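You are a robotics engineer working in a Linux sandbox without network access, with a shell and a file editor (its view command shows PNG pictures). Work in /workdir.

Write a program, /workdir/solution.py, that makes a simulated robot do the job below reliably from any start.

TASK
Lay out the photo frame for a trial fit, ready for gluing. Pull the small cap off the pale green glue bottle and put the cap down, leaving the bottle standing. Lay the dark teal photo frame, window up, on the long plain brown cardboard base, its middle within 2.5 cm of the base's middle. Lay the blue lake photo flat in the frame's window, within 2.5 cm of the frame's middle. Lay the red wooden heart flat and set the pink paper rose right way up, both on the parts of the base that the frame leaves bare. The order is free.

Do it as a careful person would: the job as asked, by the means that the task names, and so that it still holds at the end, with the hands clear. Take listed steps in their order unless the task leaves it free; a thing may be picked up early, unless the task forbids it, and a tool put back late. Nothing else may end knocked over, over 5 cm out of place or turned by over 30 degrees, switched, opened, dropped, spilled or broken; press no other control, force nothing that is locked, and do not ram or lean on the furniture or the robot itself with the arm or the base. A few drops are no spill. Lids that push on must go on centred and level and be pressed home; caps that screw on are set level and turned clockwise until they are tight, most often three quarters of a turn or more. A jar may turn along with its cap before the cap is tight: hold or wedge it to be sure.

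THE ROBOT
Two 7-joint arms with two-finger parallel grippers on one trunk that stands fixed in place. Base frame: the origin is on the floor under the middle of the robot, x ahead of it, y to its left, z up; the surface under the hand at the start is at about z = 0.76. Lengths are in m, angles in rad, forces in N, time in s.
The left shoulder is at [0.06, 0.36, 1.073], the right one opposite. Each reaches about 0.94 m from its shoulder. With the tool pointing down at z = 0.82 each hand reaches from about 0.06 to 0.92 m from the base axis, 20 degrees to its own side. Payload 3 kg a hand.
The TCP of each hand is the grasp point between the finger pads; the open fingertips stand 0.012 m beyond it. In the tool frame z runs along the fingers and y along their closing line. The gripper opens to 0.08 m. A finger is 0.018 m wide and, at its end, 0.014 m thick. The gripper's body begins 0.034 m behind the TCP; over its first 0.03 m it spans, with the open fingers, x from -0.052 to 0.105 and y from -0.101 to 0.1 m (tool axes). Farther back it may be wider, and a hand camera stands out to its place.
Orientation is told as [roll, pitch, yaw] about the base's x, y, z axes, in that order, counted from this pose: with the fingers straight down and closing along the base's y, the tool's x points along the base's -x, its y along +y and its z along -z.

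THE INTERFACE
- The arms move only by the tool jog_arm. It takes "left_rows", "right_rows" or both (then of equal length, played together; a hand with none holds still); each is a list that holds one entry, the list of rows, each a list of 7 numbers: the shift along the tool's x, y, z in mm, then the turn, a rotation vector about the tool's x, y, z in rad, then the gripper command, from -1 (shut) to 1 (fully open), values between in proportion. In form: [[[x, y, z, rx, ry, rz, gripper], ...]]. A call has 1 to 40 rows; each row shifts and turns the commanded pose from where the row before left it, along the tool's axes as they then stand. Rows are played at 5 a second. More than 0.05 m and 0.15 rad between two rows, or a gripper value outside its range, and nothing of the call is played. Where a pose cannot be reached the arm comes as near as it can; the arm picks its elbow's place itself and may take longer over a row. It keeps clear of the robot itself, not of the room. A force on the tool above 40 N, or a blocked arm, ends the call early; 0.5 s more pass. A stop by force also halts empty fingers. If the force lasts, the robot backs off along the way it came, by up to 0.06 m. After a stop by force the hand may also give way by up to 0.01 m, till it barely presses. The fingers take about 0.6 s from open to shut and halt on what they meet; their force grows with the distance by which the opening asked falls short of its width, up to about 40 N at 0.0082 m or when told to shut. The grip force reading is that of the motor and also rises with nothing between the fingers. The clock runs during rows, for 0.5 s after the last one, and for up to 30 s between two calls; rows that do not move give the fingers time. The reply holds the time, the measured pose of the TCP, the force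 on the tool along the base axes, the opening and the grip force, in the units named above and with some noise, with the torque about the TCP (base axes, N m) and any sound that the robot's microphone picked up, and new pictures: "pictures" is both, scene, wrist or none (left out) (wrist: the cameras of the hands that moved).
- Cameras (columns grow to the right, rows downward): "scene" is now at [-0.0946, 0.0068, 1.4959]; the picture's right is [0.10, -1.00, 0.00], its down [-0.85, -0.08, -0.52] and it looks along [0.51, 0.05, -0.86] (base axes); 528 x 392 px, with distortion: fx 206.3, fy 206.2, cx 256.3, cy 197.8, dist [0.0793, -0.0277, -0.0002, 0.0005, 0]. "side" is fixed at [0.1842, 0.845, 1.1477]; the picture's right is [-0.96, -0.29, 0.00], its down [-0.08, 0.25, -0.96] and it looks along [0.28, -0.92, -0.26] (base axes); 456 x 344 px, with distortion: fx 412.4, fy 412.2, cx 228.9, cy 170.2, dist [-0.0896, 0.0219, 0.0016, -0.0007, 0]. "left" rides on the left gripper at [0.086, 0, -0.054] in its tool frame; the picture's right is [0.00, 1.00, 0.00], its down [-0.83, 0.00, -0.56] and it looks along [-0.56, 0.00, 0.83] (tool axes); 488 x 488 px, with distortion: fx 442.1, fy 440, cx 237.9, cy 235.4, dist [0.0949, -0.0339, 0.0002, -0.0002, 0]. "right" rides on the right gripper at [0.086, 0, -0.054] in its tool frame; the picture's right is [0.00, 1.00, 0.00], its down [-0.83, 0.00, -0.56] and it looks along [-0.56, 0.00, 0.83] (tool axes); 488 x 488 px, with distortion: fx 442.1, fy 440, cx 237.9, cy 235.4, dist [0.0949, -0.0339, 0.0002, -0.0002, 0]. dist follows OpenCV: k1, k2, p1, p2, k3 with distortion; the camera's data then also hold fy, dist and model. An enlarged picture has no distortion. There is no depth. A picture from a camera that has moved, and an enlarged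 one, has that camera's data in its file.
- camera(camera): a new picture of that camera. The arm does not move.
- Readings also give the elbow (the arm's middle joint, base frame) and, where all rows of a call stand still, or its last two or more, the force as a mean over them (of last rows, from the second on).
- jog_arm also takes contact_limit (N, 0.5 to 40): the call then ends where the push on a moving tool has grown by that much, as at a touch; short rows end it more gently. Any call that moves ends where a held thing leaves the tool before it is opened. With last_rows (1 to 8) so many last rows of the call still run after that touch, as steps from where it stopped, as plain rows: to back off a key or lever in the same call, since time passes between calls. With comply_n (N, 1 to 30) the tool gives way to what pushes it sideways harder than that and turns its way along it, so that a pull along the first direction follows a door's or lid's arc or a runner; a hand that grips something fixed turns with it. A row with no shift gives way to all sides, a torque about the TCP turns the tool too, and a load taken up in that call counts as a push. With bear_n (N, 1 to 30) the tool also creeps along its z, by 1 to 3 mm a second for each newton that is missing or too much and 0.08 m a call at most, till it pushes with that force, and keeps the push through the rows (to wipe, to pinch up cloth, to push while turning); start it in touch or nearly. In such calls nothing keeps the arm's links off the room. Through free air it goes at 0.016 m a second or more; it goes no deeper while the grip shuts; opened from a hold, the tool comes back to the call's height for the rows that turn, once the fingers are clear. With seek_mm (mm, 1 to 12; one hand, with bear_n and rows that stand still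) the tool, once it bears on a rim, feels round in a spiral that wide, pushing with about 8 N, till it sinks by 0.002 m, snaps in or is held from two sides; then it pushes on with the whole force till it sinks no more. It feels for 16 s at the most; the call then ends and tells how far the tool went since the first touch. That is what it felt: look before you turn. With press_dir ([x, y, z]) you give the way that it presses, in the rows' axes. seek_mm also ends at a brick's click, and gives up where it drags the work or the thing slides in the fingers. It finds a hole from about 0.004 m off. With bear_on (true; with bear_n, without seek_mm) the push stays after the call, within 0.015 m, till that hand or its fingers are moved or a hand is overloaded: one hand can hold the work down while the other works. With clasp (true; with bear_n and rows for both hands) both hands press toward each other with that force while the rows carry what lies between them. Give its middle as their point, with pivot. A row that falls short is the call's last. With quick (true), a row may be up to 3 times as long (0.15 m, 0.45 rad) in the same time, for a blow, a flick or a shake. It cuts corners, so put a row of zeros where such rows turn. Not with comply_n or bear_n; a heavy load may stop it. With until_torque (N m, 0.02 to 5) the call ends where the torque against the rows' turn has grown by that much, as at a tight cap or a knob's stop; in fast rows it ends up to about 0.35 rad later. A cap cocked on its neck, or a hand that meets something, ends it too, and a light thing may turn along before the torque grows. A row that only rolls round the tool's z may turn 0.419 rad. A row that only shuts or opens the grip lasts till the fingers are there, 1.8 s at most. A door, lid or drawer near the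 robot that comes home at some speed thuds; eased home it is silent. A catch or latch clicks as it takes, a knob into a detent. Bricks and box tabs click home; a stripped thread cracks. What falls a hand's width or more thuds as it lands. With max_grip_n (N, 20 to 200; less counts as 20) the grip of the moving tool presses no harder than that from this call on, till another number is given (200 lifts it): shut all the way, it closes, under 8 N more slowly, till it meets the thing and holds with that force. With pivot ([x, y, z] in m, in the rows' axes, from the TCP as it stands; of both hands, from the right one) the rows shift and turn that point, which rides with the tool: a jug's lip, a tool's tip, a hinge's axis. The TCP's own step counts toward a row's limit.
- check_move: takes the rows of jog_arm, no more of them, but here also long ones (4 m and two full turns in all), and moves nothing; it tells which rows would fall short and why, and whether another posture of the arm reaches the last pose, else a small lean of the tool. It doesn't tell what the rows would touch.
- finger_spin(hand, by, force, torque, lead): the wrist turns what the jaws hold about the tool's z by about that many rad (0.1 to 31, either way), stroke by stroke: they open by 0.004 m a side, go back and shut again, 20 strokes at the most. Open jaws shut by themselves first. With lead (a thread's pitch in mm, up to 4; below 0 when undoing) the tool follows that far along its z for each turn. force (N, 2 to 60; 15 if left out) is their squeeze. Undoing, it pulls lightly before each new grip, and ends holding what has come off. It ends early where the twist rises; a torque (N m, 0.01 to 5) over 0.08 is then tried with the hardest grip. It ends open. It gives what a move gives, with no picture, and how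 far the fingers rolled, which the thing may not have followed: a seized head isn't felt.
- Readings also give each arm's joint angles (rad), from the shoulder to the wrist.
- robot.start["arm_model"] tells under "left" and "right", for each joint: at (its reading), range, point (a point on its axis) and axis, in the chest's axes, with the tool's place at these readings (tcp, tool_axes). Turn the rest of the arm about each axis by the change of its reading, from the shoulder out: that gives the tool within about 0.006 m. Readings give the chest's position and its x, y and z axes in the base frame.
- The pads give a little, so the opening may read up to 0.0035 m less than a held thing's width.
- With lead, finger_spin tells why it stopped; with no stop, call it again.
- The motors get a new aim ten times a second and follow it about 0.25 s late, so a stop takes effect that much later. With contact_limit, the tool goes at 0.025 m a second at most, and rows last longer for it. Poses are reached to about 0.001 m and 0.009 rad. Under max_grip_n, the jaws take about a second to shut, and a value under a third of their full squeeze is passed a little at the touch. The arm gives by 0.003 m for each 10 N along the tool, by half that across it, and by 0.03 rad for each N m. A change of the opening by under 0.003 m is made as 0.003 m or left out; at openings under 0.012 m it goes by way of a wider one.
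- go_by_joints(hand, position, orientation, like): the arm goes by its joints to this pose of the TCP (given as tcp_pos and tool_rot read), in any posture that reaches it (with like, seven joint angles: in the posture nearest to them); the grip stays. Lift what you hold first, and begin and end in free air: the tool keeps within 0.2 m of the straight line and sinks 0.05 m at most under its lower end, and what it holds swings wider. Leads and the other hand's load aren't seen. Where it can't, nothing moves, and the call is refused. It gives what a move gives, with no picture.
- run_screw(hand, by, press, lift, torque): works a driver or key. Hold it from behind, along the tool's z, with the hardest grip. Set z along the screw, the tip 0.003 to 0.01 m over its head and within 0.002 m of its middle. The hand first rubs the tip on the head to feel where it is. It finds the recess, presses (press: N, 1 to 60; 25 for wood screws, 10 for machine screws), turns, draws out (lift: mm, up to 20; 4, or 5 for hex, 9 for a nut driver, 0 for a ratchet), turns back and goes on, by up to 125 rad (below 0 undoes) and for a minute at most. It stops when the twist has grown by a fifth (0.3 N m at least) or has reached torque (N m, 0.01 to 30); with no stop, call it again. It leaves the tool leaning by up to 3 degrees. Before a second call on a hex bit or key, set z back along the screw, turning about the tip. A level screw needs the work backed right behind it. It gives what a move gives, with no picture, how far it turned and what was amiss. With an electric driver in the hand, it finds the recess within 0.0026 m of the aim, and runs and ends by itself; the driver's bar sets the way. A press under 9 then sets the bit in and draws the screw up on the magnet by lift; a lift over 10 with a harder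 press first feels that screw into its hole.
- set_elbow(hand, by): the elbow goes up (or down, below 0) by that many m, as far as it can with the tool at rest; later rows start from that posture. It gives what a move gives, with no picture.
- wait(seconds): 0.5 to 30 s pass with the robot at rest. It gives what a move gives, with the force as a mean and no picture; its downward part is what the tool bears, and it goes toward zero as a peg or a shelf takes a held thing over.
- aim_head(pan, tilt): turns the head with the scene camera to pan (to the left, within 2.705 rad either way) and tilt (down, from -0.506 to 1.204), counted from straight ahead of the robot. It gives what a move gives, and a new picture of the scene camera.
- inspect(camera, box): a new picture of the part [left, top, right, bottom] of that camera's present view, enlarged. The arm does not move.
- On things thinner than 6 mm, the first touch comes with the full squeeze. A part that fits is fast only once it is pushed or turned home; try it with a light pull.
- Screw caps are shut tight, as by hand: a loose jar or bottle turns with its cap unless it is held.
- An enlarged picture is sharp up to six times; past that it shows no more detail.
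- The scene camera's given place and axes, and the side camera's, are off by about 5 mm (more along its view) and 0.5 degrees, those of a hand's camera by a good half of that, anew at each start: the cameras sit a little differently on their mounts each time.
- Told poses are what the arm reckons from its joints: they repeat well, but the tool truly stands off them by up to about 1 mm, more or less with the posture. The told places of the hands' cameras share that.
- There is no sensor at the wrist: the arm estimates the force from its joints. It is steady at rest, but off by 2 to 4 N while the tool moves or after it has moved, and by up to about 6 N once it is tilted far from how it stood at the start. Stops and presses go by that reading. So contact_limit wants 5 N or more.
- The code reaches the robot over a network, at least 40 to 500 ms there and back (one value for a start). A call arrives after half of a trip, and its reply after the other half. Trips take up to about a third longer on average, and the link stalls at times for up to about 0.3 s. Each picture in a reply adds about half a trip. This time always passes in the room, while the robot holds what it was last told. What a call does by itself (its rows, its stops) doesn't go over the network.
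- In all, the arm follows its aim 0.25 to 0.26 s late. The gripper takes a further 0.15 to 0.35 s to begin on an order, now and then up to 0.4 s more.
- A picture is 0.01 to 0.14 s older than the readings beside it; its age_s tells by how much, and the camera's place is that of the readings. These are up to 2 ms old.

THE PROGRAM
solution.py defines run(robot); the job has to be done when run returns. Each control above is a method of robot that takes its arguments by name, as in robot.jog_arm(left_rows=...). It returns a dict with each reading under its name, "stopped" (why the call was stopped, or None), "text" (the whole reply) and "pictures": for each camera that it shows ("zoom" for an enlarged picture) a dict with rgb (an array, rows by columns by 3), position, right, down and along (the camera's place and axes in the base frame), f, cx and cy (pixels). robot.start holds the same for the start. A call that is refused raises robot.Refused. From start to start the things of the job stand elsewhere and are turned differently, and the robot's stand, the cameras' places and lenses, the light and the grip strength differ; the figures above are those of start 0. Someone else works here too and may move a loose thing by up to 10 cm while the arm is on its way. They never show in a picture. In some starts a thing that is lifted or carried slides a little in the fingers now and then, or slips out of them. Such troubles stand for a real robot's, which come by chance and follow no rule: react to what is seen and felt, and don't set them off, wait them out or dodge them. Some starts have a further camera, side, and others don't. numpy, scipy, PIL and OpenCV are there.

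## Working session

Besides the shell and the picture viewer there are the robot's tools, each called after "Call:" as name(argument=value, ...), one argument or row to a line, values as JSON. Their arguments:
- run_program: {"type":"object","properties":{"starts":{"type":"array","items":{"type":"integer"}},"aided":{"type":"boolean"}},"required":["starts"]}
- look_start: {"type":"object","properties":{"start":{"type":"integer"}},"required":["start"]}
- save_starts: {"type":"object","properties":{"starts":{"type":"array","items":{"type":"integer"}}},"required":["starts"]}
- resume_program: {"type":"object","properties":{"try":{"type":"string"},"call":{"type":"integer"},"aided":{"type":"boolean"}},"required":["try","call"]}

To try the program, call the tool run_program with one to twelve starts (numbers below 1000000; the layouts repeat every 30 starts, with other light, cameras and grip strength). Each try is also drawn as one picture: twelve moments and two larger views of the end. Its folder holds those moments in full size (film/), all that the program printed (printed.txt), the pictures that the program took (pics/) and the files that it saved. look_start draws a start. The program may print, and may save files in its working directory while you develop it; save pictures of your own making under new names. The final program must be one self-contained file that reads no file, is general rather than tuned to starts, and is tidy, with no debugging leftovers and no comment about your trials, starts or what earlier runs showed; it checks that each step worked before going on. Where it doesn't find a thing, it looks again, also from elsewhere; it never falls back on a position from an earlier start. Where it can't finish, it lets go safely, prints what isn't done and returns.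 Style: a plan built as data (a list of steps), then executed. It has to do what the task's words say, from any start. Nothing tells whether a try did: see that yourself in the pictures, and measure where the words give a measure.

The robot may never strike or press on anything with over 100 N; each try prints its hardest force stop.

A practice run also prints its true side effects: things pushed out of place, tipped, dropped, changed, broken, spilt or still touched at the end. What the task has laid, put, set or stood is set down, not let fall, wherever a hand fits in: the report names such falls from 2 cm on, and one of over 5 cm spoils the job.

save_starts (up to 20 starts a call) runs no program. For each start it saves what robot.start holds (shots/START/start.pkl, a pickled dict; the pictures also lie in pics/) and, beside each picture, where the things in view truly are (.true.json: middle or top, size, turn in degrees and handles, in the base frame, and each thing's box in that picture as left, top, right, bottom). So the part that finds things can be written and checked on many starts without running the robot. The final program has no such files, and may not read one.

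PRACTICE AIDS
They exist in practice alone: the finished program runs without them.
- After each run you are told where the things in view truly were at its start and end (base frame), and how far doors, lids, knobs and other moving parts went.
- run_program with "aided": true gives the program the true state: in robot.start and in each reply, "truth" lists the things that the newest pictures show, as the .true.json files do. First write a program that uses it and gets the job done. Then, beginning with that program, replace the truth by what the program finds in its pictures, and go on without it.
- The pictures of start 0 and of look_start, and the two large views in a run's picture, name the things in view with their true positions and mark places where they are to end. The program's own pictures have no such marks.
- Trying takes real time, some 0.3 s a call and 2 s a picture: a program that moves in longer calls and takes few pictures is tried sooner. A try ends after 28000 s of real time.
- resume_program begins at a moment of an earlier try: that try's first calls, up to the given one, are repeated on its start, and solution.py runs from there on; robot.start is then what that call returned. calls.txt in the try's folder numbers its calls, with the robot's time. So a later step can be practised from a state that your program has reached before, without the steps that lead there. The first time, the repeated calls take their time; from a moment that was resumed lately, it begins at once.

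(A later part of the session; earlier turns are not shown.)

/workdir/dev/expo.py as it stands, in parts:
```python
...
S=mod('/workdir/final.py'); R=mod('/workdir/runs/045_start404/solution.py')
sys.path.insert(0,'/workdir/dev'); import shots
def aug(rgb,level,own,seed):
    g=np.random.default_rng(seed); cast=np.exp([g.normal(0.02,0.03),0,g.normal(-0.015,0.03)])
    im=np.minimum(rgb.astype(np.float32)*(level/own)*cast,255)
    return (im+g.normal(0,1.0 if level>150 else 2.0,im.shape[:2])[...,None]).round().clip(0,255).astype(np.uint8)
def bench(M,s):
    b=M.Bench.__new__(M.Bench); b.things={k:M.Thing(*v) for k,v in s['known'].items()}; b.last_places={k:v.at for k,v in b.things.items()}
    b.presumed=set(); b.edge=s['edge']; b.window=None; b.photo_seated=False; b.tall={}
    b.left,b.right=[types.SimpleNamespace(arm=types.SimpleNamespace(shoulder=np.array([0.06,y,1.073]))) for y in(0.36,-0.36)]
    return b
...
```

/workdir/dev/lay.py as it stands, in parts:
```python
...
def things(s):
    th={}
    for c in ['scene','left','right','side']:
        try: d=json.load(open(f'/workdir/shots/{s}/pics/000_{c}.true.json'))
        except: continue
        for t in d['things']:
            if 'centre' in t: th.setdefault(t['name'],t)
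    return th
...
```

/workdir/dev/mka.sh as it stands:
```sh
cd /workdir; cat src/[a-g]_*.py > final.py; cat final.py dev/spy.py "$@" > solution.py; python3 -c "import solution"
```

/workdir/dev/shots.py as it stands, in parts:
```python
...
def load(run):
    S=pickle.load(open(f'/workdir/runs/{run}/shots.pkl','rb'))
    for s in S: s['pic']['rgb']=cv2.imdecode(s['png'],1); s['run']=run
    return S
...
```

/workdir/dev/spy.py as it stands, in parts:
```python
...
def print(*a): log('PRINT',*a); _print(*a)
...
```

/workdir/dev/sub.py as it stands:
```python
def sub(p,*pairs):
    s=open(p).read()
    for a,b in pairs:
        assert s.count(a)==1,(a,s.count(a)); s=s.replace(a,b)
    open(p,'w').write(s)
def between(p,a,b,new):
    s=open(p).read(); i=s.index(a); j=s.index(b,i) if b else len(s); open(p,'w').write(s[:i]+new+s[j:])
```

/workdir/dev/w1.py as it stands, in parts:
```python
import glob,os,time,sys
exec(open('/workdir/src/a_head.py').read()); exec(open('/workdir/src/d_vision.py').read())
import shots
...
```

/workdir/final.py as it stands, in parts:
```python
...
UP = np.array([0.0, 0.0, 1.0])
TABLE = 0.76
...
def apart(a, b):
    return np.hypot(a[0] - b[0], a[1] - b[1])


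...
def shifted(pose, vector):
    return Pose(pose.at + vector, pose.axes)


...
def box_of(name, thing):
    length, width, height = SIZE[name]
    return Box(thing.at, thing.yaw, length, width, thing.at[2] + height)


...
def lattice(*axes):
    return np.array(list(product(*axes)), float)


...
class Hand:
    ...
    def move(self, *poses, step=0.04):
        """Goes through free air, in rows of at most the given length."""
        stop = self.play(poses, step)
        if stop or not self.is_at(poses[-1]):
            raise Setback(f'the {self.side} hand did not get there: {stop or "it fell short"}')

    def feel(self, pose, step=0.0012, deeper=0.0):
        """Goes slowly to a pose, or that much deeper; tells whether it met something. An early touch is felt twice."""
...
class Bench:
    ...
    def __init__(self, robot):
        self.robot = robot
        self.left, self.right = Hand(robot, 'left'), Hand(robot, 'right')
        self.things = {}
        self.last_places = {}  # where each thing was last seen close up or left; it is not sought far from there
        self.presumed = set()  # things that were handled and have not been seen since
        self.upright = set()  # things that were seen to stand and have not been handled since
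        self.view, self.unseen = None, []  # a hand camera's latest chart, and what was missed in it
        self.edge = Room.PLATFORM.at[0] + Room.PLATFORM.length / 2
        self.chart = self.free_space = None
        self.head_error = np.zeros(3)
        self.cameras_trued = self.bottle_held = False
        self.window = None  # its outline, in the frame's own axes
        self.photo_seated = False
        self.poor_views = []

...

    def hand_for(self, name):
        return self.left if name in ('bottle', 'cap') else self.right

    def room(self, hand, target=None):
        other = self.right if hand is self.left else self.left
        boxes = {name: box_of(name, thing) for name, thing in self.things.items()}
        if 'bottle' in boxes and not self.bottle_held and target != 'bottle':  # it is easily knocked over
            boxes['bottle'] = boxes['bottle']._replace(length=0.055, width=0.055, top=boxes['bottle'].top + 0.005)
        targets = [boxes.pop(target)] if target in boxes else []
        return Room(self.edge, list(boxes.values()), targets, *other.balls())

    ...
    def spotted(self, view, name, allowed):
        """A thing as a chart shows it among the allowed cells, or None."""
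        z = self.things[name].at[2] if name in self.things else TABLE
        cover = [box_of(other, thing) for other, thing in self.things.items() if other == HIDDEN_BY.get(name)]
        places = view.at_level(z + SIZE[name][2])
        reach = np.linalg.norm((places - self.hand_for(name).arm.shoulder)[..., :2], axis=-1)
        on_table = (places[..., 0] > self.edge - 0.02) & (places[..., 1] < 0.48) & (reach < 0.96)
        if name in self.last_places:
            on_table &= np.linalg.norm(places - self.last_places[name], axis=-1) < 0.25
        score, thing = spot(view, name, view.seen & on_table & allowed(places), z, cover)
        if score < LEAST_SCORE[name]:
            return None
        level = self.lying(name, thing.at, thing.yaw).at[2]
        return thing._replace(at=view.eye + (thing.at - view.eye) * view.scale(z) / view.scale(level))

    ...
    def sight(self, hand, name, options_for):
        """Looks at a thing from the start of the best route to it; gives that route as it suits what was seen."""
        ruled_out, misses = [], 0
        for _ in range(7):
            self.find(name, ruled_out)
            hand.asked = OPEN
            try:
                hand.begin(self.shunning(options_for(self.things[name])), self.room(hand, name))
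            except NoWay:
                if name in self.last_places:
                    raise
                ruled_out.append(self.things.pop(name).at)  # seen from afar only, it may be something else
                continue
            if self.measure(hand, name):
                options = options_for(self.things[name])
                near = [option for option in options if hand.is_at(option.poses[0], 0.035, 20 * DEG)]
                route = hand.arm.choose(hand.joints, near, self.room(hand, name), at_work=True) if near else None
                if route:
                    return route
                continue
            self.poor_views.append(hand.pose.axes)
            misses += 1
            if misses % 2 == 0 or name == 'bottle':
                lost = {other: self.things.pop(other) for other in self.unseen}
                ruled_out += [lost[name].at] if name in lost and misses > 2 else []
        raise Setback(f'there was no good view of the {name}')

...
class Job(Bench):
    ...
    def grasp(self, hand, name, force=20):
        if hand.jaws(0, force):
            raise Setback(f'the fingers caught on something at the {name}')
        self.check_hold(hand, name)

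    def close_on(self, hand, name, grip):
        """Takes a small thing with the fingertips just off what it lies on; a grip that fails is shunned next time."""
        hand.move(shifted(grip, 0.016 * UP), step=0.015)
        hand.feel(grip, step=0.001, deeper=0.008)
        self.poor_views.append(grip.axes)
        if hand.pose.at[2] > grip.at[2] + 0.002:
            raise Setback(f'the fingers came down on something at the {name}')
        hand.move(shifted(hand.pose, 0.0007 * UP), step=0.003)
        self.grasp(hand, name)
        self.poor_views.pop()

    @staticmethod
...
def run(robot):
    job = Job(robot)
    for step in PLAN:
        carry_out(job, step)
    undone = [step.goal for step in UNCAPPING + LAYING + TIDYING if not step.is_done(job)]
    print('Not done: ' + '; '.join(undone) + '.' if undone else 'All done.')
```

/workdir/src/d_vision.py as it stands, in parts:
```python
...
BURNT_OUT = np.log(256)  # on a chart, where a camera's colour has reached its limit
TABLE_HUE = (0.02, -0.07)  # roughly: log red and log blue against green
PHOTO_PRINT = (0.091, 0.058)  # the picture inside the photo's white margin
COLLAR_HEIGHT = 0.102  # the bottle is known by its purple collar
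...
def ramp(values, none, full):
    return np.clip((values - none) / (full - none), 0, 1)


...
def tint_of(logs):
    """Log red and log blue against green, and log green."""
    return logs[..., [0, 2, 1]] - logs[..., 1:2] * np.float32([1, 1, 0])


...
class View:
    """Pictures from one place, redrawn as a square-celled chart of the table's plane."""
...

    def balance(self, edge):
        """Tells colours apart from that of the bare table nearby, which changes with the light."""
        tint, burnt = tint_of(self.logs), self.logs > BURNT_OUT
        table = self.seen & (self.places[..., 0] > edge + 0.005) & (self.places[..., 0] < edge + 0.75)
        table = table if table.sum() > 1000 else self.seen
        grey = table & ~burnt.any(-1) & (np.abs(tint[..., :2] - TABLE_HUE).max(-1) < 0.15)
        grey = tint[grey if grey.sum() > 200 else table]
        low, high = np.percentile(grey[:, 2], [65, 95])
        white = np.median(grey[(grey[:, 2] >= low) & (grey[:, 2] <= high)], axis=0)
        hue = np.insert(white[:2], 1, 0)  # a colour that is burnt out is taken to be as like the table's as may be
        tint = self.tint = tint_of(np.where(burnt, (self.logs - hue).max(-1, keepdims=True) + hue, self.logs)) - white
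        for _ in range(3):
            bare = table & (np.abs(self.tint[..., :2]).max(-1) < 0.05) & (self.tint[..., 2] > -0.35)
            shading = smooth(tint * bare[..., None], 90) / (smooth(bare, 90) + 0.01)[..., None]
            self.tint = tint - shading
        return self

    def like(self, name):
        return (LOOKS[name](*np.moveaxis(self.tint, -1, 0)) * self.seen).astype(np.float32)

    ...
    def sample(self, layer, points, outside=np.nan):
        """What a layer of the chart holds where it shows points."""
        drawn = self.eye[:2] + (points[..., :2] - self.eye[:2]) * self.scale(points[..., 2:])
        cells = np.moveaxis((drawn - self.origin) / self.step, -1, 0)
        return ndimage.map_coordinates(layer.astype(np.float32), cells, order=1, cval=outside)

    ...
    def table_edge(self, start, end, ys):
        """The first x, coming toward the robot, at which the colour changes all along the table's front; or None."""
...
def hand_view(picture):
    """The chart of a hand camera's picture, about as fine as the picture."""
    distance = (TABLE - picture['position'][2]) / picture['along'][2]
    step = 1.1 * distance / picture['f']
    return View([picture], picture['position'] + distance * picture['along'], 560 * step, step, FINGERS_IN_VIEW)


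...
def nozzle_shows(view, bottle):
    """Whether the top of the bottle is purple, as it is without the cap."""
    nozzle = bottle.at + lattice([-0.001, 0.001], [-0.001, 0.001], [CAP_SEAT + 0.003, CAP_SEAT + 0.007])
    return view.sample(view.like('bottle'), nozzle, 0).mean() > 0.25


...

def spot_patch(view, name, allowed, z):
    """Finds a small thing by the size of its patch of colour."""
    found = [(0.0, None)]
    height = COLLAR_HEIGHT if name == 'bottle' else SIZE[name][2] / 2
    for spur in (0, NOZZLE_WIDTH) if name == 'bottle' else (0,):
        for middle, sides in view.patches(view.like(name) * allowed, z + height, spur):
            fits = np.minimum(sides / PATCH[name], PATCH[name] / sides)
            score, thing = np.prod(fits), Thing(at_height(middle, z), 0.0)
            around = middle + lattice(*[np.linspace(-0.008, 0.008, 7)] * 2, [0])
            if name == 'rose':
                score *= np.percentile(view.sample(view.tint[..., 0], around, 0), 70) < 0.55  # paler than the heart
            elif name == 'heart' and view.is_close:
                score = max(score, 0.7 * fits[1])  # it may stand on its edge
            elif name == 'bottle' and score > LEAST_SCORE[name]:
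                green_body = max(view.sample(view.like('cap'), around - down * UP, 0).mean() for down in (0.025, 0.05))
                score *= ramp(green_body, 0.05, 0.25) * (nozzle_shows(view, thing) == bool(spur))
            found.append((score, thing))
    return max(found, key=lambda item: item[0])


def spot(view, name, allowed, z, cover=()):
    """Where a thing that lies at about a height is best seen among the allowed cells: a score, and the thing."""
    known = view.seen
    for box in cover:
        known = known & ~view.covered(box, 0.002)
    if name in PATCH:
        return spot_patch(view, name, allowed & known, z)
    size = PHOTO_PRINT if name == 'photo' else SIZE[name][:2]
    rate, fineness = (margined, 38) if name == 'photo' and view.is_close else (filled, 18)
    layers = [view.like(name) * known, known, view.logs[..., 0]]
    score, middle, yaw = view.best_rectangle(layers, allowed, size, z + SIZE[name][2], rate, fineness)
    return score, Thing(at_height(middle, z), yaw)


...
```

View /tmp/m.png

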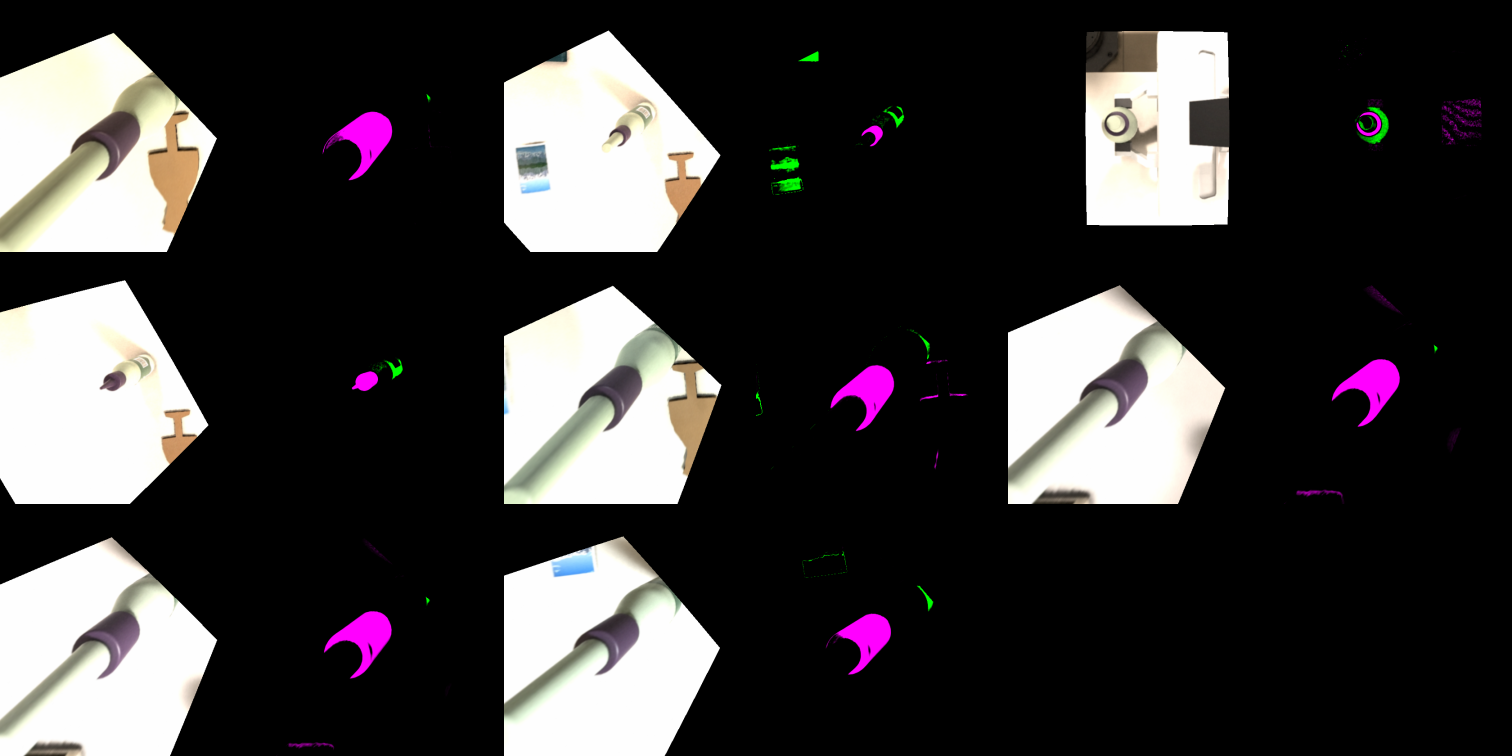

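```bash
cd /workdir && cat > /tmp/ed.py <<'E'
import sys; sys.path.insert(0,'/workdir/dev')
from sub import *
p='/workdir/src/d_vision.py'
between(p,"        grey = table & ~burnt.any(-1)","        hue = np.insert",'''        sound = table & ~burnt.any(-1)
        if sound.sum() < 0.6 * table.sum():  # of an overexposed table only the shadows show their grey
            sound &= (np.abs(tint[..., 0] - tint[..., 1] - 0.09) < 0.2) & (tint[..., 0] + tint[..., 1] > -0.13)
        greys = tint[sound if sound.sum() > 200 else table]
        low, high = np.percentile(greys[:, 2], [65, 95])
        white = np.median(greys[(greys[:, 2] >= low) & (greys[:, 2] <= high)], axis=0)
''')
sub(p,("TABLE_HUE = (0.02, -0.07)  # roughly: log red and log blue against green\n",""),
('''def spot_patch(view, name, allowed, z):
    """Finds a small thing by the size of its patch of colour."""
''','''def green_below(view, collar):
    """How sure it is that a purple patch sits on a green bottle."""
    around, green = collar + lattice(*[np.linspace(-0.008, 0.008, 7)] * 2, [0]), view.like('cap')
    return ramp(max(view.sample(green, around - down * UP, 0).mean() for down in (0.025, 0.05, 0.07)), 0.05, 0.25)


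def spot_patch(view, name, allowed, z, expected):
    """Finds a small thing by the size of its patch of colour."""
'''),
('''            around = middle + lattice(*[np.linspace(-0.008, 0.008, 7)] * 2, [0])
            if name == 'rose':
''','''            if name == 'rose':
                around = middle + lattice(*[np.linspace(-0.008, 0.008, 7)] * 2, [0])
'''),
('''                green_body = max(view.sample(view.like('cap'), around - down * UP, 0).mean() for down in (0.025, 0.05))
                score *= ramp(green_body, 0.05, 0.25) * (nozzle_shows(view, thing) == bool(spur))
''','''                score *= nozzle_shows(view, thing) == bool(spur)
                score *= 1 if expected and apart(expected.at, middle) < 0.03 else green_below(view, middle)
'''),
("def spot(view, name, allowed, z, cover=()):","def spot(view, name, allowed, z, cover, expected):"),
("spot_patch(view, name, allowed & known, z)","spot_patch(view, name, allowed & known, z, expected)"))
p='/workdir/src/e_job.py'
sub(p,("allowed(places), z, cover)","allowed(places), z, cover, self.things.get(name))"))
E
python /tmp/ed.py && sh dev/mka.sh && awk 'length>120' final.py; time python dev/expo.py 0,260,310,350 '044_start30*' bottle cap base photo
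```

```text
l bottle           | 0: ok 32                  0.0 | 260: ok 32                  0.3 | 310: ok 32                  0.6 | 350: ok 32                  1.5
l bottle:nozzle    | 0: ok 32                  0.0 | 260: ok 32                  0.0 | 310: ok 32                  0.0 | 350: ok 32                  0.0
l cap              | 0: ok 8                   0.0 | 260: ok 8                   1.3 | 310: ok 7 MISS 1            1.0 | 350: ok 4 MISS 4            1.1
l cap:fallen       | 0: ok 8                   0.0 | 260: ok 8                   0.0 | 310: ok 7                   0.0 | 350: ok 4                   0.0
r base             | 0: ok 44                  0.0 | 260: ok 44                  0.3 | 310: ok 40 OFF 3 MISS 1     1.6 | 350: ok 28 OFF 2 MISS 14    2.1
r base/frame       | 0: ok 29                  0.0 | 260: ok 29                  0.1 | 310: ok 29                  0.1 | 350: ok 26 MISS 3           0.2
r base/heart       | 0: ok 27                  0.0 | 260: ok 26 OFF 1            0.1 | 310: ok 24 OFF 3            0.7 | 350: ok 21 OFF 5 MISS 1     0.4
r base/rose        | 0: ok 19                  0.0 | 260: ok 19                  0.1 | 310: ok 19                  0.3 | 350: ok 18 OFF 1            0.5
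r bottle           | 0: ok 10                  0.0 | 260: ok 10                  0.1 | 310: ok 10                  0.1 | 350: ok 10                  0.1
r bottle:nozzle    | 0: ok 10                  0.0 | 260: ok 10                  0.0 | 310: ok 10                  0.0 | 350: ok 10                  0.0
r photo            | 0: ok 16                  0.0 | 260: ok 15 MISS 1           0.1 | 310: ok 15 MISS 1           0.1 | 350: ok 15 MISS 1           0.1
r photo:seated     | 0: ok 16                  0.0 | 260: ok 15                  0.0 | 310: ok 15                  0.0 | 350: ok 15                  0.0
real	1m24.576s
user	2m32.030s
sys	0m14.476s
```

```bash
cd /workdir/dev && python expov.py 'r base,r base/heart,r photo,l cap' 310 9; cd ..
```

```text
r photo 310 044_start300 116 MISS 0.0
r base/heart 310 044_start301 213 OFF 10.0
r base 310 044_start305 133 OFF 8.7
r base/heart 310 044_start305 133 OFF 10.7
l cap 310 044_start305 193 MISS 0.0
r base 310 044_start308 137 MISS 0.0
r base 310 044_start309 89 OFF 10.1
r base 310 044_start309 226 OFF 8.2
r base/heart 310 044_start309 226 OFF 9.6
```

View /tmp/m.png

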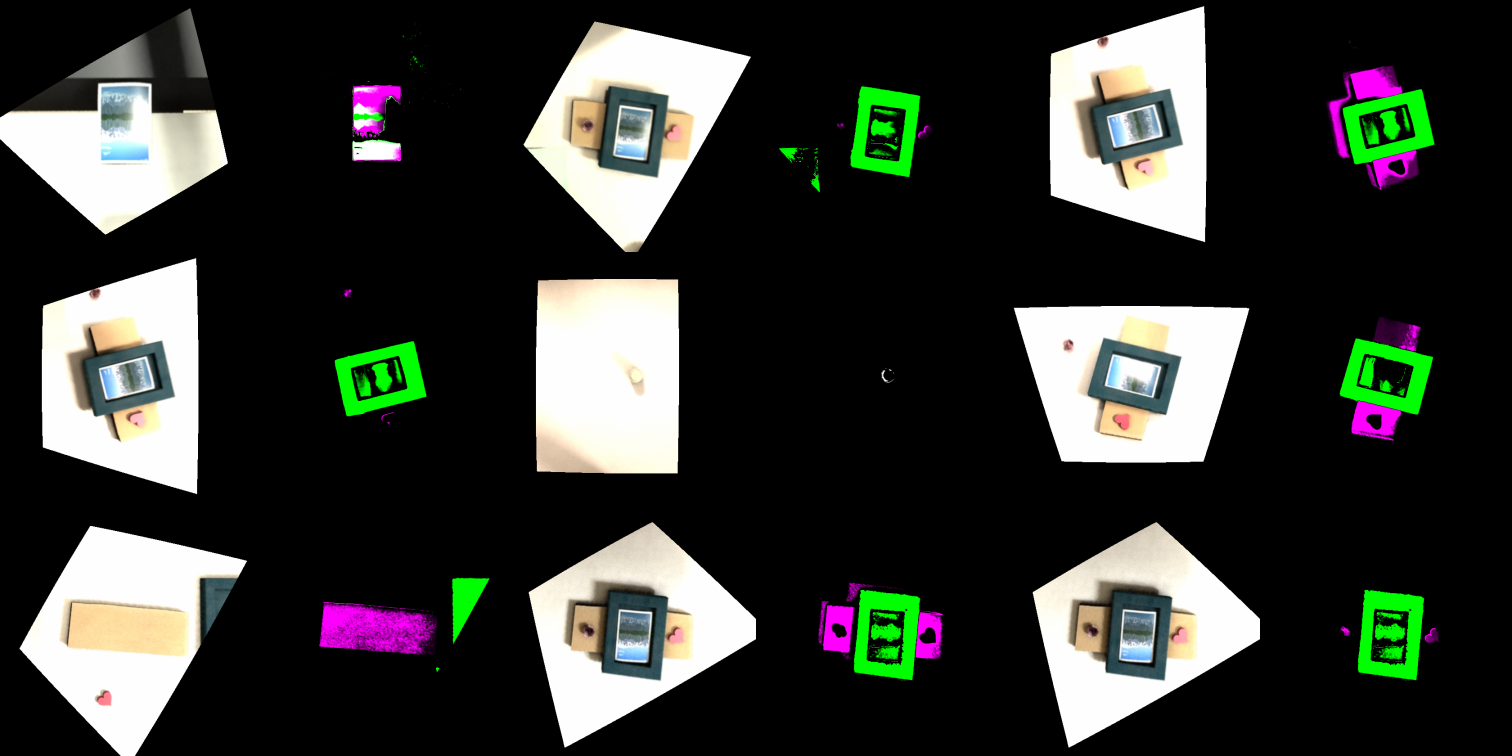

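```bash
cd /workdir/dev && python - <<'E'
from expo import *
for run,call in(('044_start305',133),('044_start305',193),('044_start309',226),('044_start308',20)):
    sh=[s for s in shots.load(run) if s['cam'] in('left','right')]; s=[s for s in sh if s['call']==call][0]
    own=np.median([np.percentile(x['pic']['rgb'][:350,:,1],80) for x in sh if x['cam']==s['cam']])
    for L in(150,310):
        v=S.hand_view({**s['pic'],'rgb':aug(s['pic']['rgb'],L,own,int(run[9:]))}).balance(s['edge'])
        t=S.tint_of(v.logs); snd=v.seen&~(v.logs>S.BURNT_OUT).any(-1)
        print(run,call,L,snd.sum(),v.seen.sum(),np.median((t-v.tint)[snd],0).round(3))
E
```

```text
044_start305 133 150 146075 146075 [ 0.075 -0.09   5.178]
044_start305 133 310 33808 146075 [ 0.012 -0.028  5.569]
044_start305 193 150 135894 135894 [ 0.107 -0.12   4.98 ]
044_start305 193 310 10607 135894 [ 0.118 -0.139  5.452]
044_start309 226 150 144565 144565 [ 0.026 -0.067  4.994]
044_start309 226 310 62921 144565 [ 0.033 -0.073  5.494]
044_start308 20 150 181961 181961 [ 0.048 -0.04   5.141]
044_start308 20 310 35008 181961 [ 0.061 -0.069  5.623]
```

```bash
cd /workdir && cat > /tmp/ed.py <<'E'
import sys; sys.path.insert(0,'/workdir/dev')
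from sub import *
p='/workdir/src/d_vision.py'
between(p,"    def balance(self, edge):","        for _ in range(3):\n            bare",'''    def white(self, table):
        """The tint of the bare table among some cells; where it is overexposed, only its shadows show its hue."""
        tint = tint_of(self.logs[table & (self.logs.max(-1) < BURNT_OUT)])
        if len(tint) > 0.6 * table.sum():
            low, high = np.percentile(tint[:, 2], [65, 95])
            return np.median(tint[(tint[:, 2] >= low) & (tint[:, 2] <= high)], axis=0)
        red, blue = (tint[:, :2] - TABLE_HUE).T
        greys = tint[(np.abs(red - blue) < 0.2) & (red + blue > -0.08), :2]
        return np.r_[np.median(greys, axis=0) if len(greys) > 200 else TABLE_HUE, BURNT_OUT]

    def restored(self, white):
        """The logs with a guess for burnt-out colours: the table's hue, and more red the more other colours lack."""
        hue = np.insert(white[:2], 1, 0)
        grey = (self.logs - hue).max(-1, keepdims=True) + hue
        lack = np.where(self.logs < BURNT_OUT, grey - self.logs, 0).max(-1, keepdims=True)
        return np.where(self.logs < BURNT_OUT, self.logs, grey + lack * [0.4, 0, 0])

    def balance(self, edge):
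        """Tells colours apart from that of the bare table nearby, which changes with the light."""
        table = self.seen & (self.places[..., 0] > edge + 0.005) & (self.places[..., 0] < edge + 0.75)
        table = table if table.sum() > 1000 else self.seen
        white = self.white(table)
        tint = self.tint = tint_of(self.restored(white)) - white
''')
sub(p,("PHOTO_PRINT = (0.091","TABLE_HUE = (0.02, -0.07)  # roughly: log red and log blue against green\nPHOTO_PRINT = (0.091"))
E
python /tmp/ed.py && sh dev/mka.sh && awk 'length>120' final.py; time python dev/expo.py 0,240,310,350 '044_start30*'
```

```text
l bottle           | 0: ok 32                  0.0 | 240: ok 32                  0.2 | 310: ok 28 MISS 4           0.8 | 350: ok 25 OFF 2 MISS 5     1.5
l bottle:nozzle    | 0: ok 32                  0.0 | 240: ok 32                  0.0 | 310: ok 28                  0.0 | 350: ok 27                  0.0
l cap              | 0: ok 8                   0.0 | 240: ok 8                   0.5 | 310: ok 7 MISS 1            1.0 | 350: ok 5 MISS 3            2.1
l cap:fallen       | 0: ok 8                   0.0 | 240: ok 8                   0.0 | 310: ok 7                   0.0 | 350: ok 5                   0.0
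r base             | 0: ok 44                  0.0 | 240: ok 44                  0.2 | 310: ok 44                  1.2 | 350: ok 40 OFF 4            2.0
r base/frame       | 0: ok 29                  0.0 | 240: ok 29                  0.1 | 310: ok 29                  0.1 | 350: ok 29                  0.2
r base/heart       | 0: ok 27                  0.0 | 240: ok 27                  0.1 | 310: ok 26 OFF 1            0.3 | 350: ok 24 OFF 3            0.6
r base/rose        | 0: ok 19                  0.0 | 240: ok 19                  0.1 | 310: ok 19                  0.2 | 350: ok 19                  0.5
r bottle           | 0: ok 10                  0.0 | 240: ok 10                  0.1 | 310: ok 10                  0.1 | 350: ok 10                  0.1
r bottle:nozzle    | 0: ok 10                  0.0 | 240: ok 10                  0.0 | 310: ok 10                  0.0 | 350: ok 10                  0.0
r edge             | 0: ok 8                   0.0 | 240: ok 8                   0.0 | 310: ok 8                   0.5 | 350: ok 8                   0.4
r frame            | 0: ok 53                  0.0 | 240: ok 53                  0.1 | 310: ok 53                  0.1 | 350: ok 53                  0.2
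r frame/photo      | 0: ok 16                  0.0 | 240: ok 16                  0.1 | 310: ok 15 MISS 1           0.1 | 350: ok 14 OFF 1 MISS 1     0.1
r frame:seated     | 0: ok 53                  0.0 | 240: ok 53                  0.0 | 310: ok 52 FLAG0 1          0.0 | 350: ok 51 FLAG0 2          0.0
r frame:window     | 0: ok 53                  0.0 | 240: ok 53                  0.0 | 310: ok 53                  0.0 | 350: ok 53                  0.0
r heart            | 0: ok 26                  0.0 | 240: ok 26                  0.0 | 310: ok 26                  0.1 | 350: ok 26                  0.1
r heart:fallen     | 0: ok 17                  0.0 | 240: ok 17                  0.0 | 310: ok 17                  0.0 | 350: ok 17                  0.0
r photo            | 0: ok 16                  0.0 | 240: ok 15 MISS 1           0.1 | 310: ok 15 MISS 1           0.1 | 350: ok 15 MISS 1           0.1
r photo:seated     | 0: ok 16                  0.0 | 240: ok 15                  0.0 | 310: ok 15                  0.0 | 350: ok 15                  0.0
r rose             | 0: ok 25                  0.0 | 240: ok 25                  0.1 | 310: ok 23 MISS 2           0.3 | 350: ok 25                  0.4
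r rose:fallen      | 0: ok 16                  0.0 | 240: ok 16                  0.0 | 310: ok 14                  0.0 | 350: ok 16                  0.0
real	3m6.844s
user	5m32.216s
sys	0m31.752s
```

```bash
cd /workdir/dev && python expov.py 'l bottle,r rose' 310 9; cd ..
```

```text
r rose 310 044_start300 160 MISS 0.0
l bottle 310 044_start303 18 MISS 0.0
l bottle 310 044_start303 20 MISS 0.0
l bottle 310 044_start303 187 MISS 0.0
    [0.664 0.188 0.862] [0.022 0.026] green [0.02, 0.31, 0.59, 0.72] nozzle True
l bottle 310 044_start307 20 MISS 0.0
    [0.712 0.218 0.862] [0.009 0.017] green [0.41, 0.98, 0.94, 0.2] nozzle False
r rose 310 044_start309 164 MISS 0.0
```

View /tmp/m.png

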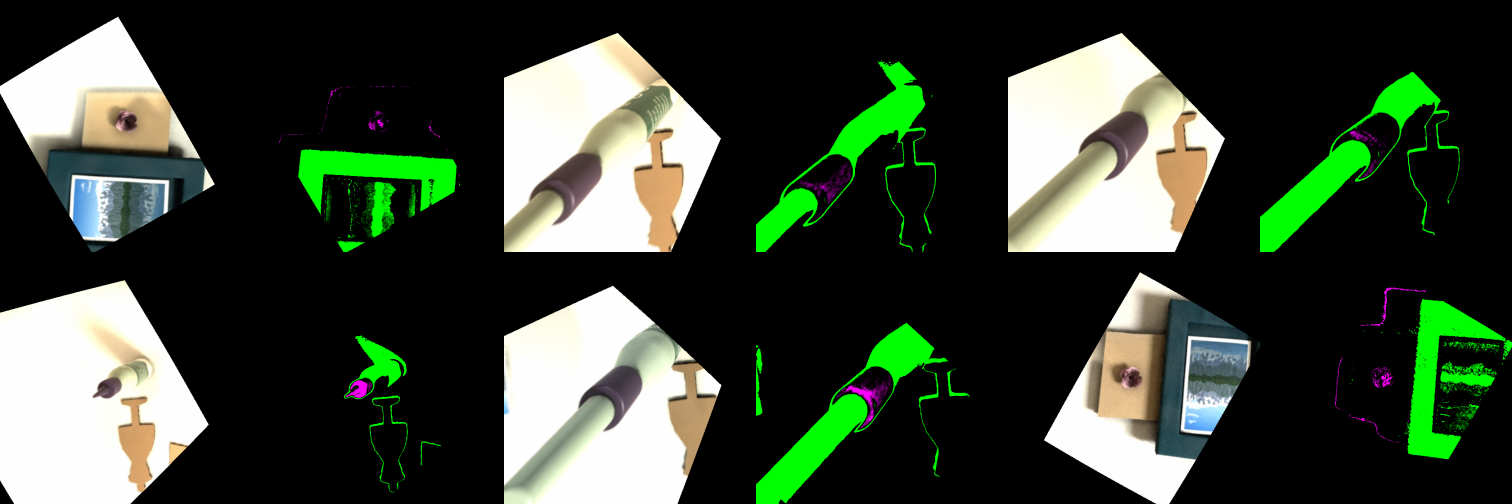

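```bash
cd /workdir && cat > /tmp/ed.py <<'E'
import sys; sys.path.insert(0,'/workdir/dev')
from sub import *
p='/workdir/src/d_vision.py'
sub(p,('''        red, blue = (tint[:, :2] - TABLE_HUE).T
        greys = tint[(np.abs(red - blue) < 0.2) & (red + blue > -0.08), :2]
        return np.r_[np.median(greys, axis=0) if len(greys) > 200 else TABLE_HUE, BURNT_OUT]
''','''        red, blue, light = (tint - GLARE).T
        greys = tint[(np.abs(red - blue) < 0.2) & (np.abs(red + blue) < 0.08) & (light > -0.35), :2]
        return np.r_[np.median(greys, axis=0), BURNT_OUT] if len(greys) > 200 else GLARE
'''),
("TABLE_HUE = (0.02, -0.07)  # roughly: log red and log blue against green\n","GLARE = np.array([0.02, -0.07, BURNT_OUT])  # roughly the tint of an overexposed table\n"))
E
python /tmp/ed.py && sh dev/mka.sh && awk 'length>120' final.py; time python dev/expo.py 240,280,320 '044_start30*'
```

```text
l bottle           | 240: ok 32                  0.2 | 280: ok 32                  0.4 | 320: ok 32                  0.6
l bottle:nozzle    | 240: ok 32                  0.0 | 280: ok 32                  0.0 | 320: ok 32                  0.0
l cap              | 240: ok 8                   0.5 | 280: ok 8                   0.6 | 320: ok 7 MISS 1            1.1
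l cap:fallen       | 240: ok 8                   0.0 | 280: ok 8                   0.0 | 320: ok 7                   0.0
r base             | 240: ok 44                  0.2 | 280: ok 44                  0.3 | 320: ok 43 OFF 1            1.2
r base/frame       | 240: ok 29                  0.1 | 280: ok 29                  0.1 | 320: ok 29                  0.1
r base/heart       | 240: ok 27                  0.1 | 280: ok 26 OFF 1            0.3 | 320: ok 25 OFF 2            0.3
r base/rose        | 240: ok 19                  0.1 | 280: ok 19                  0.1 | 320: ok 19                  0.2
r bottle           | 240: ok 10                  0.1 | 280: ok 10                  0.1 | 320: ok 10                  0.1
r bottle:nozzle    | 240: ok 10                  0.0 | 280: ok 10                  0.0 | 320: ok 10                  0.0
r edge             | 240: ok 8                   0.0 | 280: ok 8                   0.2 | 320: ok 8                   0.5
r frame            | 240: ok 53                  0.1 | 280: ok 53                  0.1 | 320: ok 53                  0.1
r frame/photo      | 240: ok 16                  0.1 | 280: ok 16                  0.1 | 320: ok 14 OFF 1 MISS 1     0.1
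r frame:seated     | 240: ok 53                  0.0 | 280: ok 53                  0.0 | 320: ok 51 FLAG0 2          0.0
r frame:window     | 240: ok 53                  0.0 | 280: ok 53                  0.0 | 320: ok 53                  0.0
r heart            | 240: ok 26                  0.0 | 280: ok 26                  0.1 | 320: ok 26                  0.1
r heart:fallen     | 240: ok 17                  0.0 | 280: ok 17                  0.0 | 320: ok 17                  0.0
r photo            | 240: ok 15 MISS 1           0.1 | 280: ok 15 MISS 1           0.1 | 320: ok 15 MISS 1           0.1
r photo:seated     | 240: ok 15                  0.0 | 280: ok 15                  0.0 | 320: ok 15                  0.0
r rose             | 240: ok 25                  0.1 | 280: ok 24 MISS 1           0.2 | 320: ok 23 MISS 2           0.3
r rose:fallen      | 240: ok 16                  0.0 | 280: ok 15                  0.0 | 320: ok 14                  0.0
real	2m13.561s
user	3m53.052s
sys	0m24.066s
```

```bash
cd /workdir && cat > dev/expos.py <<'E'
from expo import *
def surv(M,pics):
    b=bench(M,dict(known={},edge=0.16)); view=M.View(pics,[0.7,0.0],1.25,0.002)
    b.edge=view.table_edge(0.6,0.14,np.linspace(-.3,.3,61)) or b.edge; view.balance(b.edge)
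    for n in M.SURVEYED:
        t=b.spotted(view,n,lambda p:True)
        if t: b.things[n]=t
    return b
def work(run):
    pics=[s['pic'] for s in shots.load(run) if s['cam']=='zoom'][:4]
    own=np.median([np.percentile(p['rgb'][...,1],80) for p in pics]); ref=surv(R,pics); o=f'{run} {own:.0f} refmiss {[n for n in S.SURVEYED if n not in ref.things]}'
    for L in LEVELS:
        b=surv(S,[{**p,'rgb':aug(p['rgb'],L,own,int(run[9:])) if L else p['rgb']} for p in pics])
        bad=[f'{n}:'+('miss' if n not in b.things else f'{1000*S.apart(b.things[n].at,t.at):.0f}') for n,t in ref.things.items() if n not in b.things or S.apart(b.things[n].at,t.at)>0.01]
        o+=f' | {L} '+' '.join(bad)+(f' edge {1000*(b.edge-ref.edge):.0f}' if abs(b.edge-ref.edge)>0.005 else '')
    return o
if __name__=='__main__':
    LEVELS=[int(x) for x in sys.argv[1].split(',')]
    runs=sorted(p.split('/')[-2] for g in sys.argv[2].split(',') for p in glob.glob(f'/workdir/runs/{g}/shots.pkl'))
    print(*Pool(2).map(work,runs,1),sep='\n')
E
cd dev; time python expos.py 0,100,240,280,320 '044_*,043_*'
```

```text
043_start113 202 refmiss [] | 0  | 100  | 240  | 280  | 320  edge -13
043_start114 202 refmiss [] | 0  | 100  | 240  | 280  | 320 
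043_start115 204 refmiss [] | 0  | 100  | 240  | 280  | 320 
043_start116 172 refmiss [] | 0  | 100  | 240  | 280  | 320  edge -15
043_start117 192 refmiss [] | 0  | 100  | 240  | 280  | 320 
043_start118 200 refmiss [] | 0  | 100  | 240  | 280  | 320 
043_start119 196 refmiss [] | 0  | 100  | 240  | 280  edge -11 | 320  edge -15
043_start124 204 refmiss [] | 0  | 100  | 240  | 280  | 320 
043_start126 184 refmiss [] | 0  | 100  | 240  | 280  | 320 
043_start135 171 refmiss [] | 0  | 100  | 240  | 280  | 320 
043_start138 205 refmiss [] | 0  | 100  | 240  | 280  | 320  edge -22
043_start142 194 refmiss [] | 0  | 100  | 240  | 280  | 320 
044_start300 187 refmiss [] | 0  | 100  | 240  | 280  | 320  edge -13
044_start301 244 refmiss [] | 0  | 100  | 240  | 280  | 320  edge -14
044_start302 180 refmiss [] | 0  | 100  | 240  | 280  | 320 
044_start303 190 refmiss [] | 0  | 100  | 240  | 280  | 320 
044_start305 196 refmiss [] | 0  | 100  | 240  | 280  | 320 
044_start307 171 refmiss [] | 0  | 100  | 240  | 280  edge 6 | 320  edge 6
044_start308 180 refmiss [] | 0  | 100  | 240  | 280  | 320  edge -16
044_start309 200 refmiss [] | 0  | 100  | 240  | 280  | 320 
044_start310 177 refmiss [] | 0  | 100  | 240  | 280  edge -5 | 320  edge -18
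044_start311 168 refmiss [] | 0  | 100  | 240  edge -13 | 280  edge -18 | 320  edge -18
044_start312 185 refmiss [] | 0  | 100  | 240  | 280  | 320  edge -20
044_start313 233 refmiss [] | 0  | 100  | 240  | 280 rose:miss edge -7 | 320 rose:miss edge -17
real	2m2.050s
user	3m36.591s
sys	0m21.612s
```

```bash
cd /workdir && cat > /tmp/ed.py <<'E'
import sys; sys.path.insert(0,'/workdir/dev')
from sub import *
p='/workdir/src/e_job.py'
sub(p,("        self.presumed = set()  #","        self.mislaid = {}  # a bottle that is no longer seen may still stand where it was\n        self.presumed = set()  #"),
("    def hand_for(self, name):","""    def forget(self, name):
        thing = self.things.pop(name)
        if name == 'bottle':
            self.mislaid[name] = thing
        return thing

    def hand_for(self, name):"""),
("boxes = {name: box_of(name, thing) for name, thing in self.things.items()}","boxes = {name: box_of(name, thing) for name, thing in {**self.mislaid, **self.things}.items()}"),
("ruled_out.append(self.things.pop(name).at)","ruled_out.append(self.forget(name).at)"),
("{other: self.things.pop(other) for other in self.unseen}","{other: self.forget(other) for other in self.unseen}"))
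E
python /tmp/ed.py && sh dev/mka.sh && awk 'length>120' final.py; grep -n "things.pop\|del self.things" src/*.py; for s in 415 413; do awk '{printf "%s:%s:%s ",$1,$2,substr($4,1,3)}' runs/045_start$s/calls.txt | tr ' ' '\n' | sed -n '105,200p' | tr '\n' ' '; echo; ls runs/045_start$s/pics/*_right.png | xargs -n1 basename | tr '\n' ' '; echo; done
```

```text
src/e_job.py:64:        thing = self.things.pop(name)
105:211.2:jog 106:212.2:jog 107:214.3:jog 108:215.9:jog 109:217.4:jog 110:221.3:jog 111:223.5:jog 112:223.7:cam 113:225.3:jog 114:225.6:cam 115:227.5:jog 116:232.6:go_ 117:234.1:jog 118:234.4:cam 119:236.5:jog 120:237.6:jog 121:242.7:jog 122:243.7:jog 123:245.7:jog 124:248.8:jog 125:252.9:jog 126:254.5:jog 127:256.0:jog 128:258.2:jog 129:258.5:cam 130:261.2:jog 131:261.5:cam 132:263.3:jog 133:263.6:cam 134:265.3:jog 135:271.7:go_ 136:273.3:jog 137:273.5:cam 138:275.6:jog 139:276.5:jog 140:281.1:jog 141:282.1:jog 142:284.1:jog 143:288.5:jog 144:292.5:jog 145:293.9:jog 146:295.4:jog 147:297.8:jog 148:298.0:cam 149:301.2:jog 150:301.4:cam 151:306.4:jog 152:306.7:cam 153:308.0:jog 154:308.3:cam 155:309.6:jog 156:309.9:cam 157:311.2:jog 158:311.5:cam 159:312.8:jog 160:313.1:cam 161:314.4:jog 162:314.7:cam 163:316.0:jog 164:316.3:cam 165:317.6:jog 166:318.0:cam 167:319.2:jog 168:319.5:cam 169:320.8:jog 170:321.1:cam 171:322.4:jog 172:322.7:cam 173:324.0:jog 174:324.3:cam 175:327.3:jog 176:329.1:jog 177:331.3:jog 178:332.9:jog 179:333.2:cam 180:336.0:jog 181:336.3:cam 182:339.8:jog 183:341.8:jog 184:342.1:cam 185:344.0:jog 186:344.2:cam 187:348.4:jog 
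000_right.png 012_right.png 017_right.png 061_right.png 076_right.png 078_right.png 090_right.png 093_right.png 095_right.png 099_right.png 105_right.png 108_right.png 123_right.png 125_right.png 128_right.png 139_right.png 141_right.png 146_right.png 159_right.png 161_right.png 163_right.png 168_right.png 180_right.png 182_right.png 219_right.png 221_right.png 
105:201.6:jog 106:203.6:jog 107:207.1:jog 108:208.9:jog 109:212.0:jog 110:215.4:jog 111:218.4:jog 112:218.7:cam 113:221.8:jog 114:222.2:cam 115:224.4:jog 116:224.8:cam 117:227.1:jog 118:228.3:jog 119:233.4:jog 120:234.5:jog 121:237.8:jog 122:239.5:jog 123:241.2:jog 124:245.1:jog 125:248.2:jog 126:248.7:cam 127:250.6:jog 128:251.0:cam 129:256.3:jog 130:256.8:cam 131:259.0:jog 132:260.1:jog 133:265.2:jog 134:266.4:jog 135:269.4:jog 136:273.9:jog 137:278.4:jog 138:280.6:jog 139:282.3:jog 140:284.8:jog 141:285.2:cam 142:288.6:jog 143:289.0:cam 144:291.9:jog 145:292.3:cam 146:294.3:jog 147:300.6:go_ 148:302.5:jog 149:302.9:cam 150:305.1:jog 151:306.2:jog 152:310.9:jog 153:312.0:jog 154:314.5:jog 155:318.0:jog 156:319.7:jog 157:321.4:jog 158:324.7:jog 159:326.9:jog 160:327.3:cam 161:329.9:jog 162:330.2:cam 163:332.5:jog 164:333.6:jog 165:338.6:jog 166:339.7:jog 167:342.5:jog 168:344.6:jog 169:349.1:jog 170:350.3:jog 171:352.0:jog 172:353.7:jog 173:355.6:jog 174:356.1:cam 175:358.7:jog 176:359.2:cam 177:363.6:jog 178:364.1:cam 179:365.6:jog 180:366.0:cam 181:367.5:jog 182:367.9:cam 183:369.3:jog 184:369.7:cam 185:371.2:jog 186:371.6:cam 187:373.1:jog 188:373.4:cam 189:374.9:jog 190:375.3:cam 191:376.8:jog 192:377.2:cam 193:378.7:jog 194:379.1:cam 195:380.6:jog 196:380.9:cam 197:382.5:jog 198:382.9:cam 199:384.4:jog 200:384.8:cam 
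000_right.png 011_right.png 016_right.png 074_right.png 089_right.png 091_right.png 103_right.png 106_right.png 108_right.png 112_right.png 118_right.png 121_right.png 138_right.png 140_right.png 142_right.png 154_right.png 156_right.png 159_right.png 171_right.png 174_right.png 176_right.png 180_right.png 193_right.png 195_right.png 208_right.png 211_right.png 259_right.png 261_right.png 
```

```bash
cd /workdir && cat > /tmp/ed.py <<'E'
import sys; sys.path.insert(0,'/workdir/dev')
from sub import *
p='/workdir/src/f_work.py'
sub(p,('''        hand.move(shifted(grip, 0.016 * UP), step=0.015)
        hand.feel(grip, step=0.001, deeper=0.008)
''','''        deeper = 0.008 if name == 'heart' else self.things[name].at[2] - TABLE  # for the thin heart they feel the top
        hand.move(shifted(grip, 0.016 * UP), step=0.015)
        met = hand.feel(grip, step=0.001, deeper=deeper)
'''),
('''        hand.move(shifted(hand.pose, 0.0007 * UP), step=0.003)
        self.grasp(hand, name)
        self.poor_views.pop()''','''        if met:
            hand.move(shifted(hand.pose, 0.0007 * UP), step=0.003)
        self.grasp(hand, name)
        self.poor_views.pop()'''))
E
python /tmp/ed.py && sh dev/mka.sh && awk 'length>120' final.py; grep -h -A9 "STEP set the rose" runs/044_start30[1237]/log.txt | grep -v "^ see" | cut -c1-170 | head -50
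```

```text
STEP set the rose right way up on the base 155
  156 t=286.0 jog r n=5 p=[0.4928, -0.3433, 0.8634] F=[1.2, 0.1, 0.9] op=0.0799 
STEP take the right hand clear 157
  158 t=289.8 jog r n=12 p=[0.4203, -0.4489, 1.1504] F=[-0.9, -0.6, -2.0] op=0.0799 
STEP stand the bottle back in its place 158
  160 t=291.5 jog l n=2 p=[0.5033, 0.3008, 0.841] F=[0.1, 1.5, 2.5] op=0.0377 
  162 t=293.1 jog l n=2 p=[0.5077, 0.286, 0.8419] F=[0.2, 2.2, 2.8] op=0.0377 
  164 t=294.8 jog l n=2 p=[0.5141, 0.2726, 0.8429] F=[-1.4, 2.1, 3.6] op=0.0377 
  166 t=296.4 jog l n=2 p=[0.5186, 0.2567, 0.8419] F=[-0.3, 2.5, 4.8] op=0.0377 
--
STEP set the rose right way up on the base 153
  154 t=249.7 jog r n=8 p=[0.5502, -0.4294, 0.8521] F=[-2.0, 1.5, 0.3] op=0.0798 
  156 t=251.9 jog r n=5 p=[0.5494, -0.3823, 0.8609] F=[-0.2, -0.2, -0.8] op=0.0798 
  158 t=254.1 jog r n=5 p=[0.5489, -0.3965, 0.7983] F=[-0.4, 1.0, 1.0] op=0.0429 
  159 t=255.0 jog r n=1 p=[0.5488, -0.3968, 0.7889] F=[-0.5, 0.1, 0.0] op=0.0429 
  160 t=259.9 jog r n=24 p=[0.5494, -0.3968, 0.7725] F=[-1.2, 0.5, 0.1] op=0.0429 stopped in row 21 (right hand): the force on the tool changed by as much as was asked; t
  161 t=260.8 jog r n=1 p=[0.5495, -0.3967, 0.7725] F=[-0.9, 0.8, -0.5] op=0.0429 
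  162 t=263.1 jog r n=4 p=[0.549, -0.3967, 0.7735] F=[-0.5, 1.9, -1.2] op=0.0234 
--
STEP set the rose right way up on the base 137
  138 t=255.2 jog r n=8 p=[0.5748, -0.5018, 0.852] F=[-3.0, 0.5, 0.5] op=0.0798 
  140 t=257.6 jog r n=6 p=[0.5935, -0.449, 0.8608] F=[-1.0, -0.3, 0.9] op=0.0798 
  142 t=259.6 jog r n=5 p=[0.5933, -0.462, 0.7979] F=[-1.2, -0.2, -0.7] op=0.0428 
  143 t=260.5 jog r n=1 p=[0.5934, -0.4627, 0.7889] F=[-0.2, 0.0, 1.8] op=0.0428 
  144 t=265.3 jog r n=24 p=[0.5939, -0.4623, 0.7725] F=[-0.3, 0.7, 1.7] op=0.0428 stopped in row 21 (right hand): the force on the tool changed by as much as was asked; t
  145 t=266.2 jog r n=1 p=[0.594, -0.4623, 0.7725] F=[-0.3, 0.7, 1.6] op=0.0428 
  146 t=267.9 jog r n=4 p=[0.594, -0.4622, 0.7735] F=[-1.5, -0.1, 2.9] op=0.0227 
--
STEP set the rose right way up on the base 145
  146 t=251.4 jog r n=12 p=[0.4961, -0.2094, 0.8532] F=[2.3, 1.3, -1.3] op=0.0799 
  148 t=254.8 jog r n=12 p=[0.4833, -0.2511, 0.8619] F=[0.7, 1.0, -0.6] op=0.0799 
  150 t=256.7 jog r n=5 p=[0.4986, -0.2525, 0.7972] F=[1.2, -0.1, -0.6] op=0.0428 
  151 t=257.5 jog r n=1 p=[0.4981, -0.2525, 0.7888] F=[1.4, 0.6, -0.5] op=0.0428 
  152 t=262.2 jog r n=24 p=[0.4981, -0.2521, 0.7723] F=[1.6, 0.7, 0.6] op=0.0428 stopped in row 20 (right hand): the force on the tool changed by as much as was asked; th
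  153 t=263.0 jog r n=1 p=[0.4982, -0.2521, 0.7724] F=[1.8, 0.7, 0.2] op=0.0428 
  154 t=265.2 jog r n=4 p=[0.4982, -0.252, 0.7731] F=[2.2, 0.6, 0.2] op=0.0234 
```

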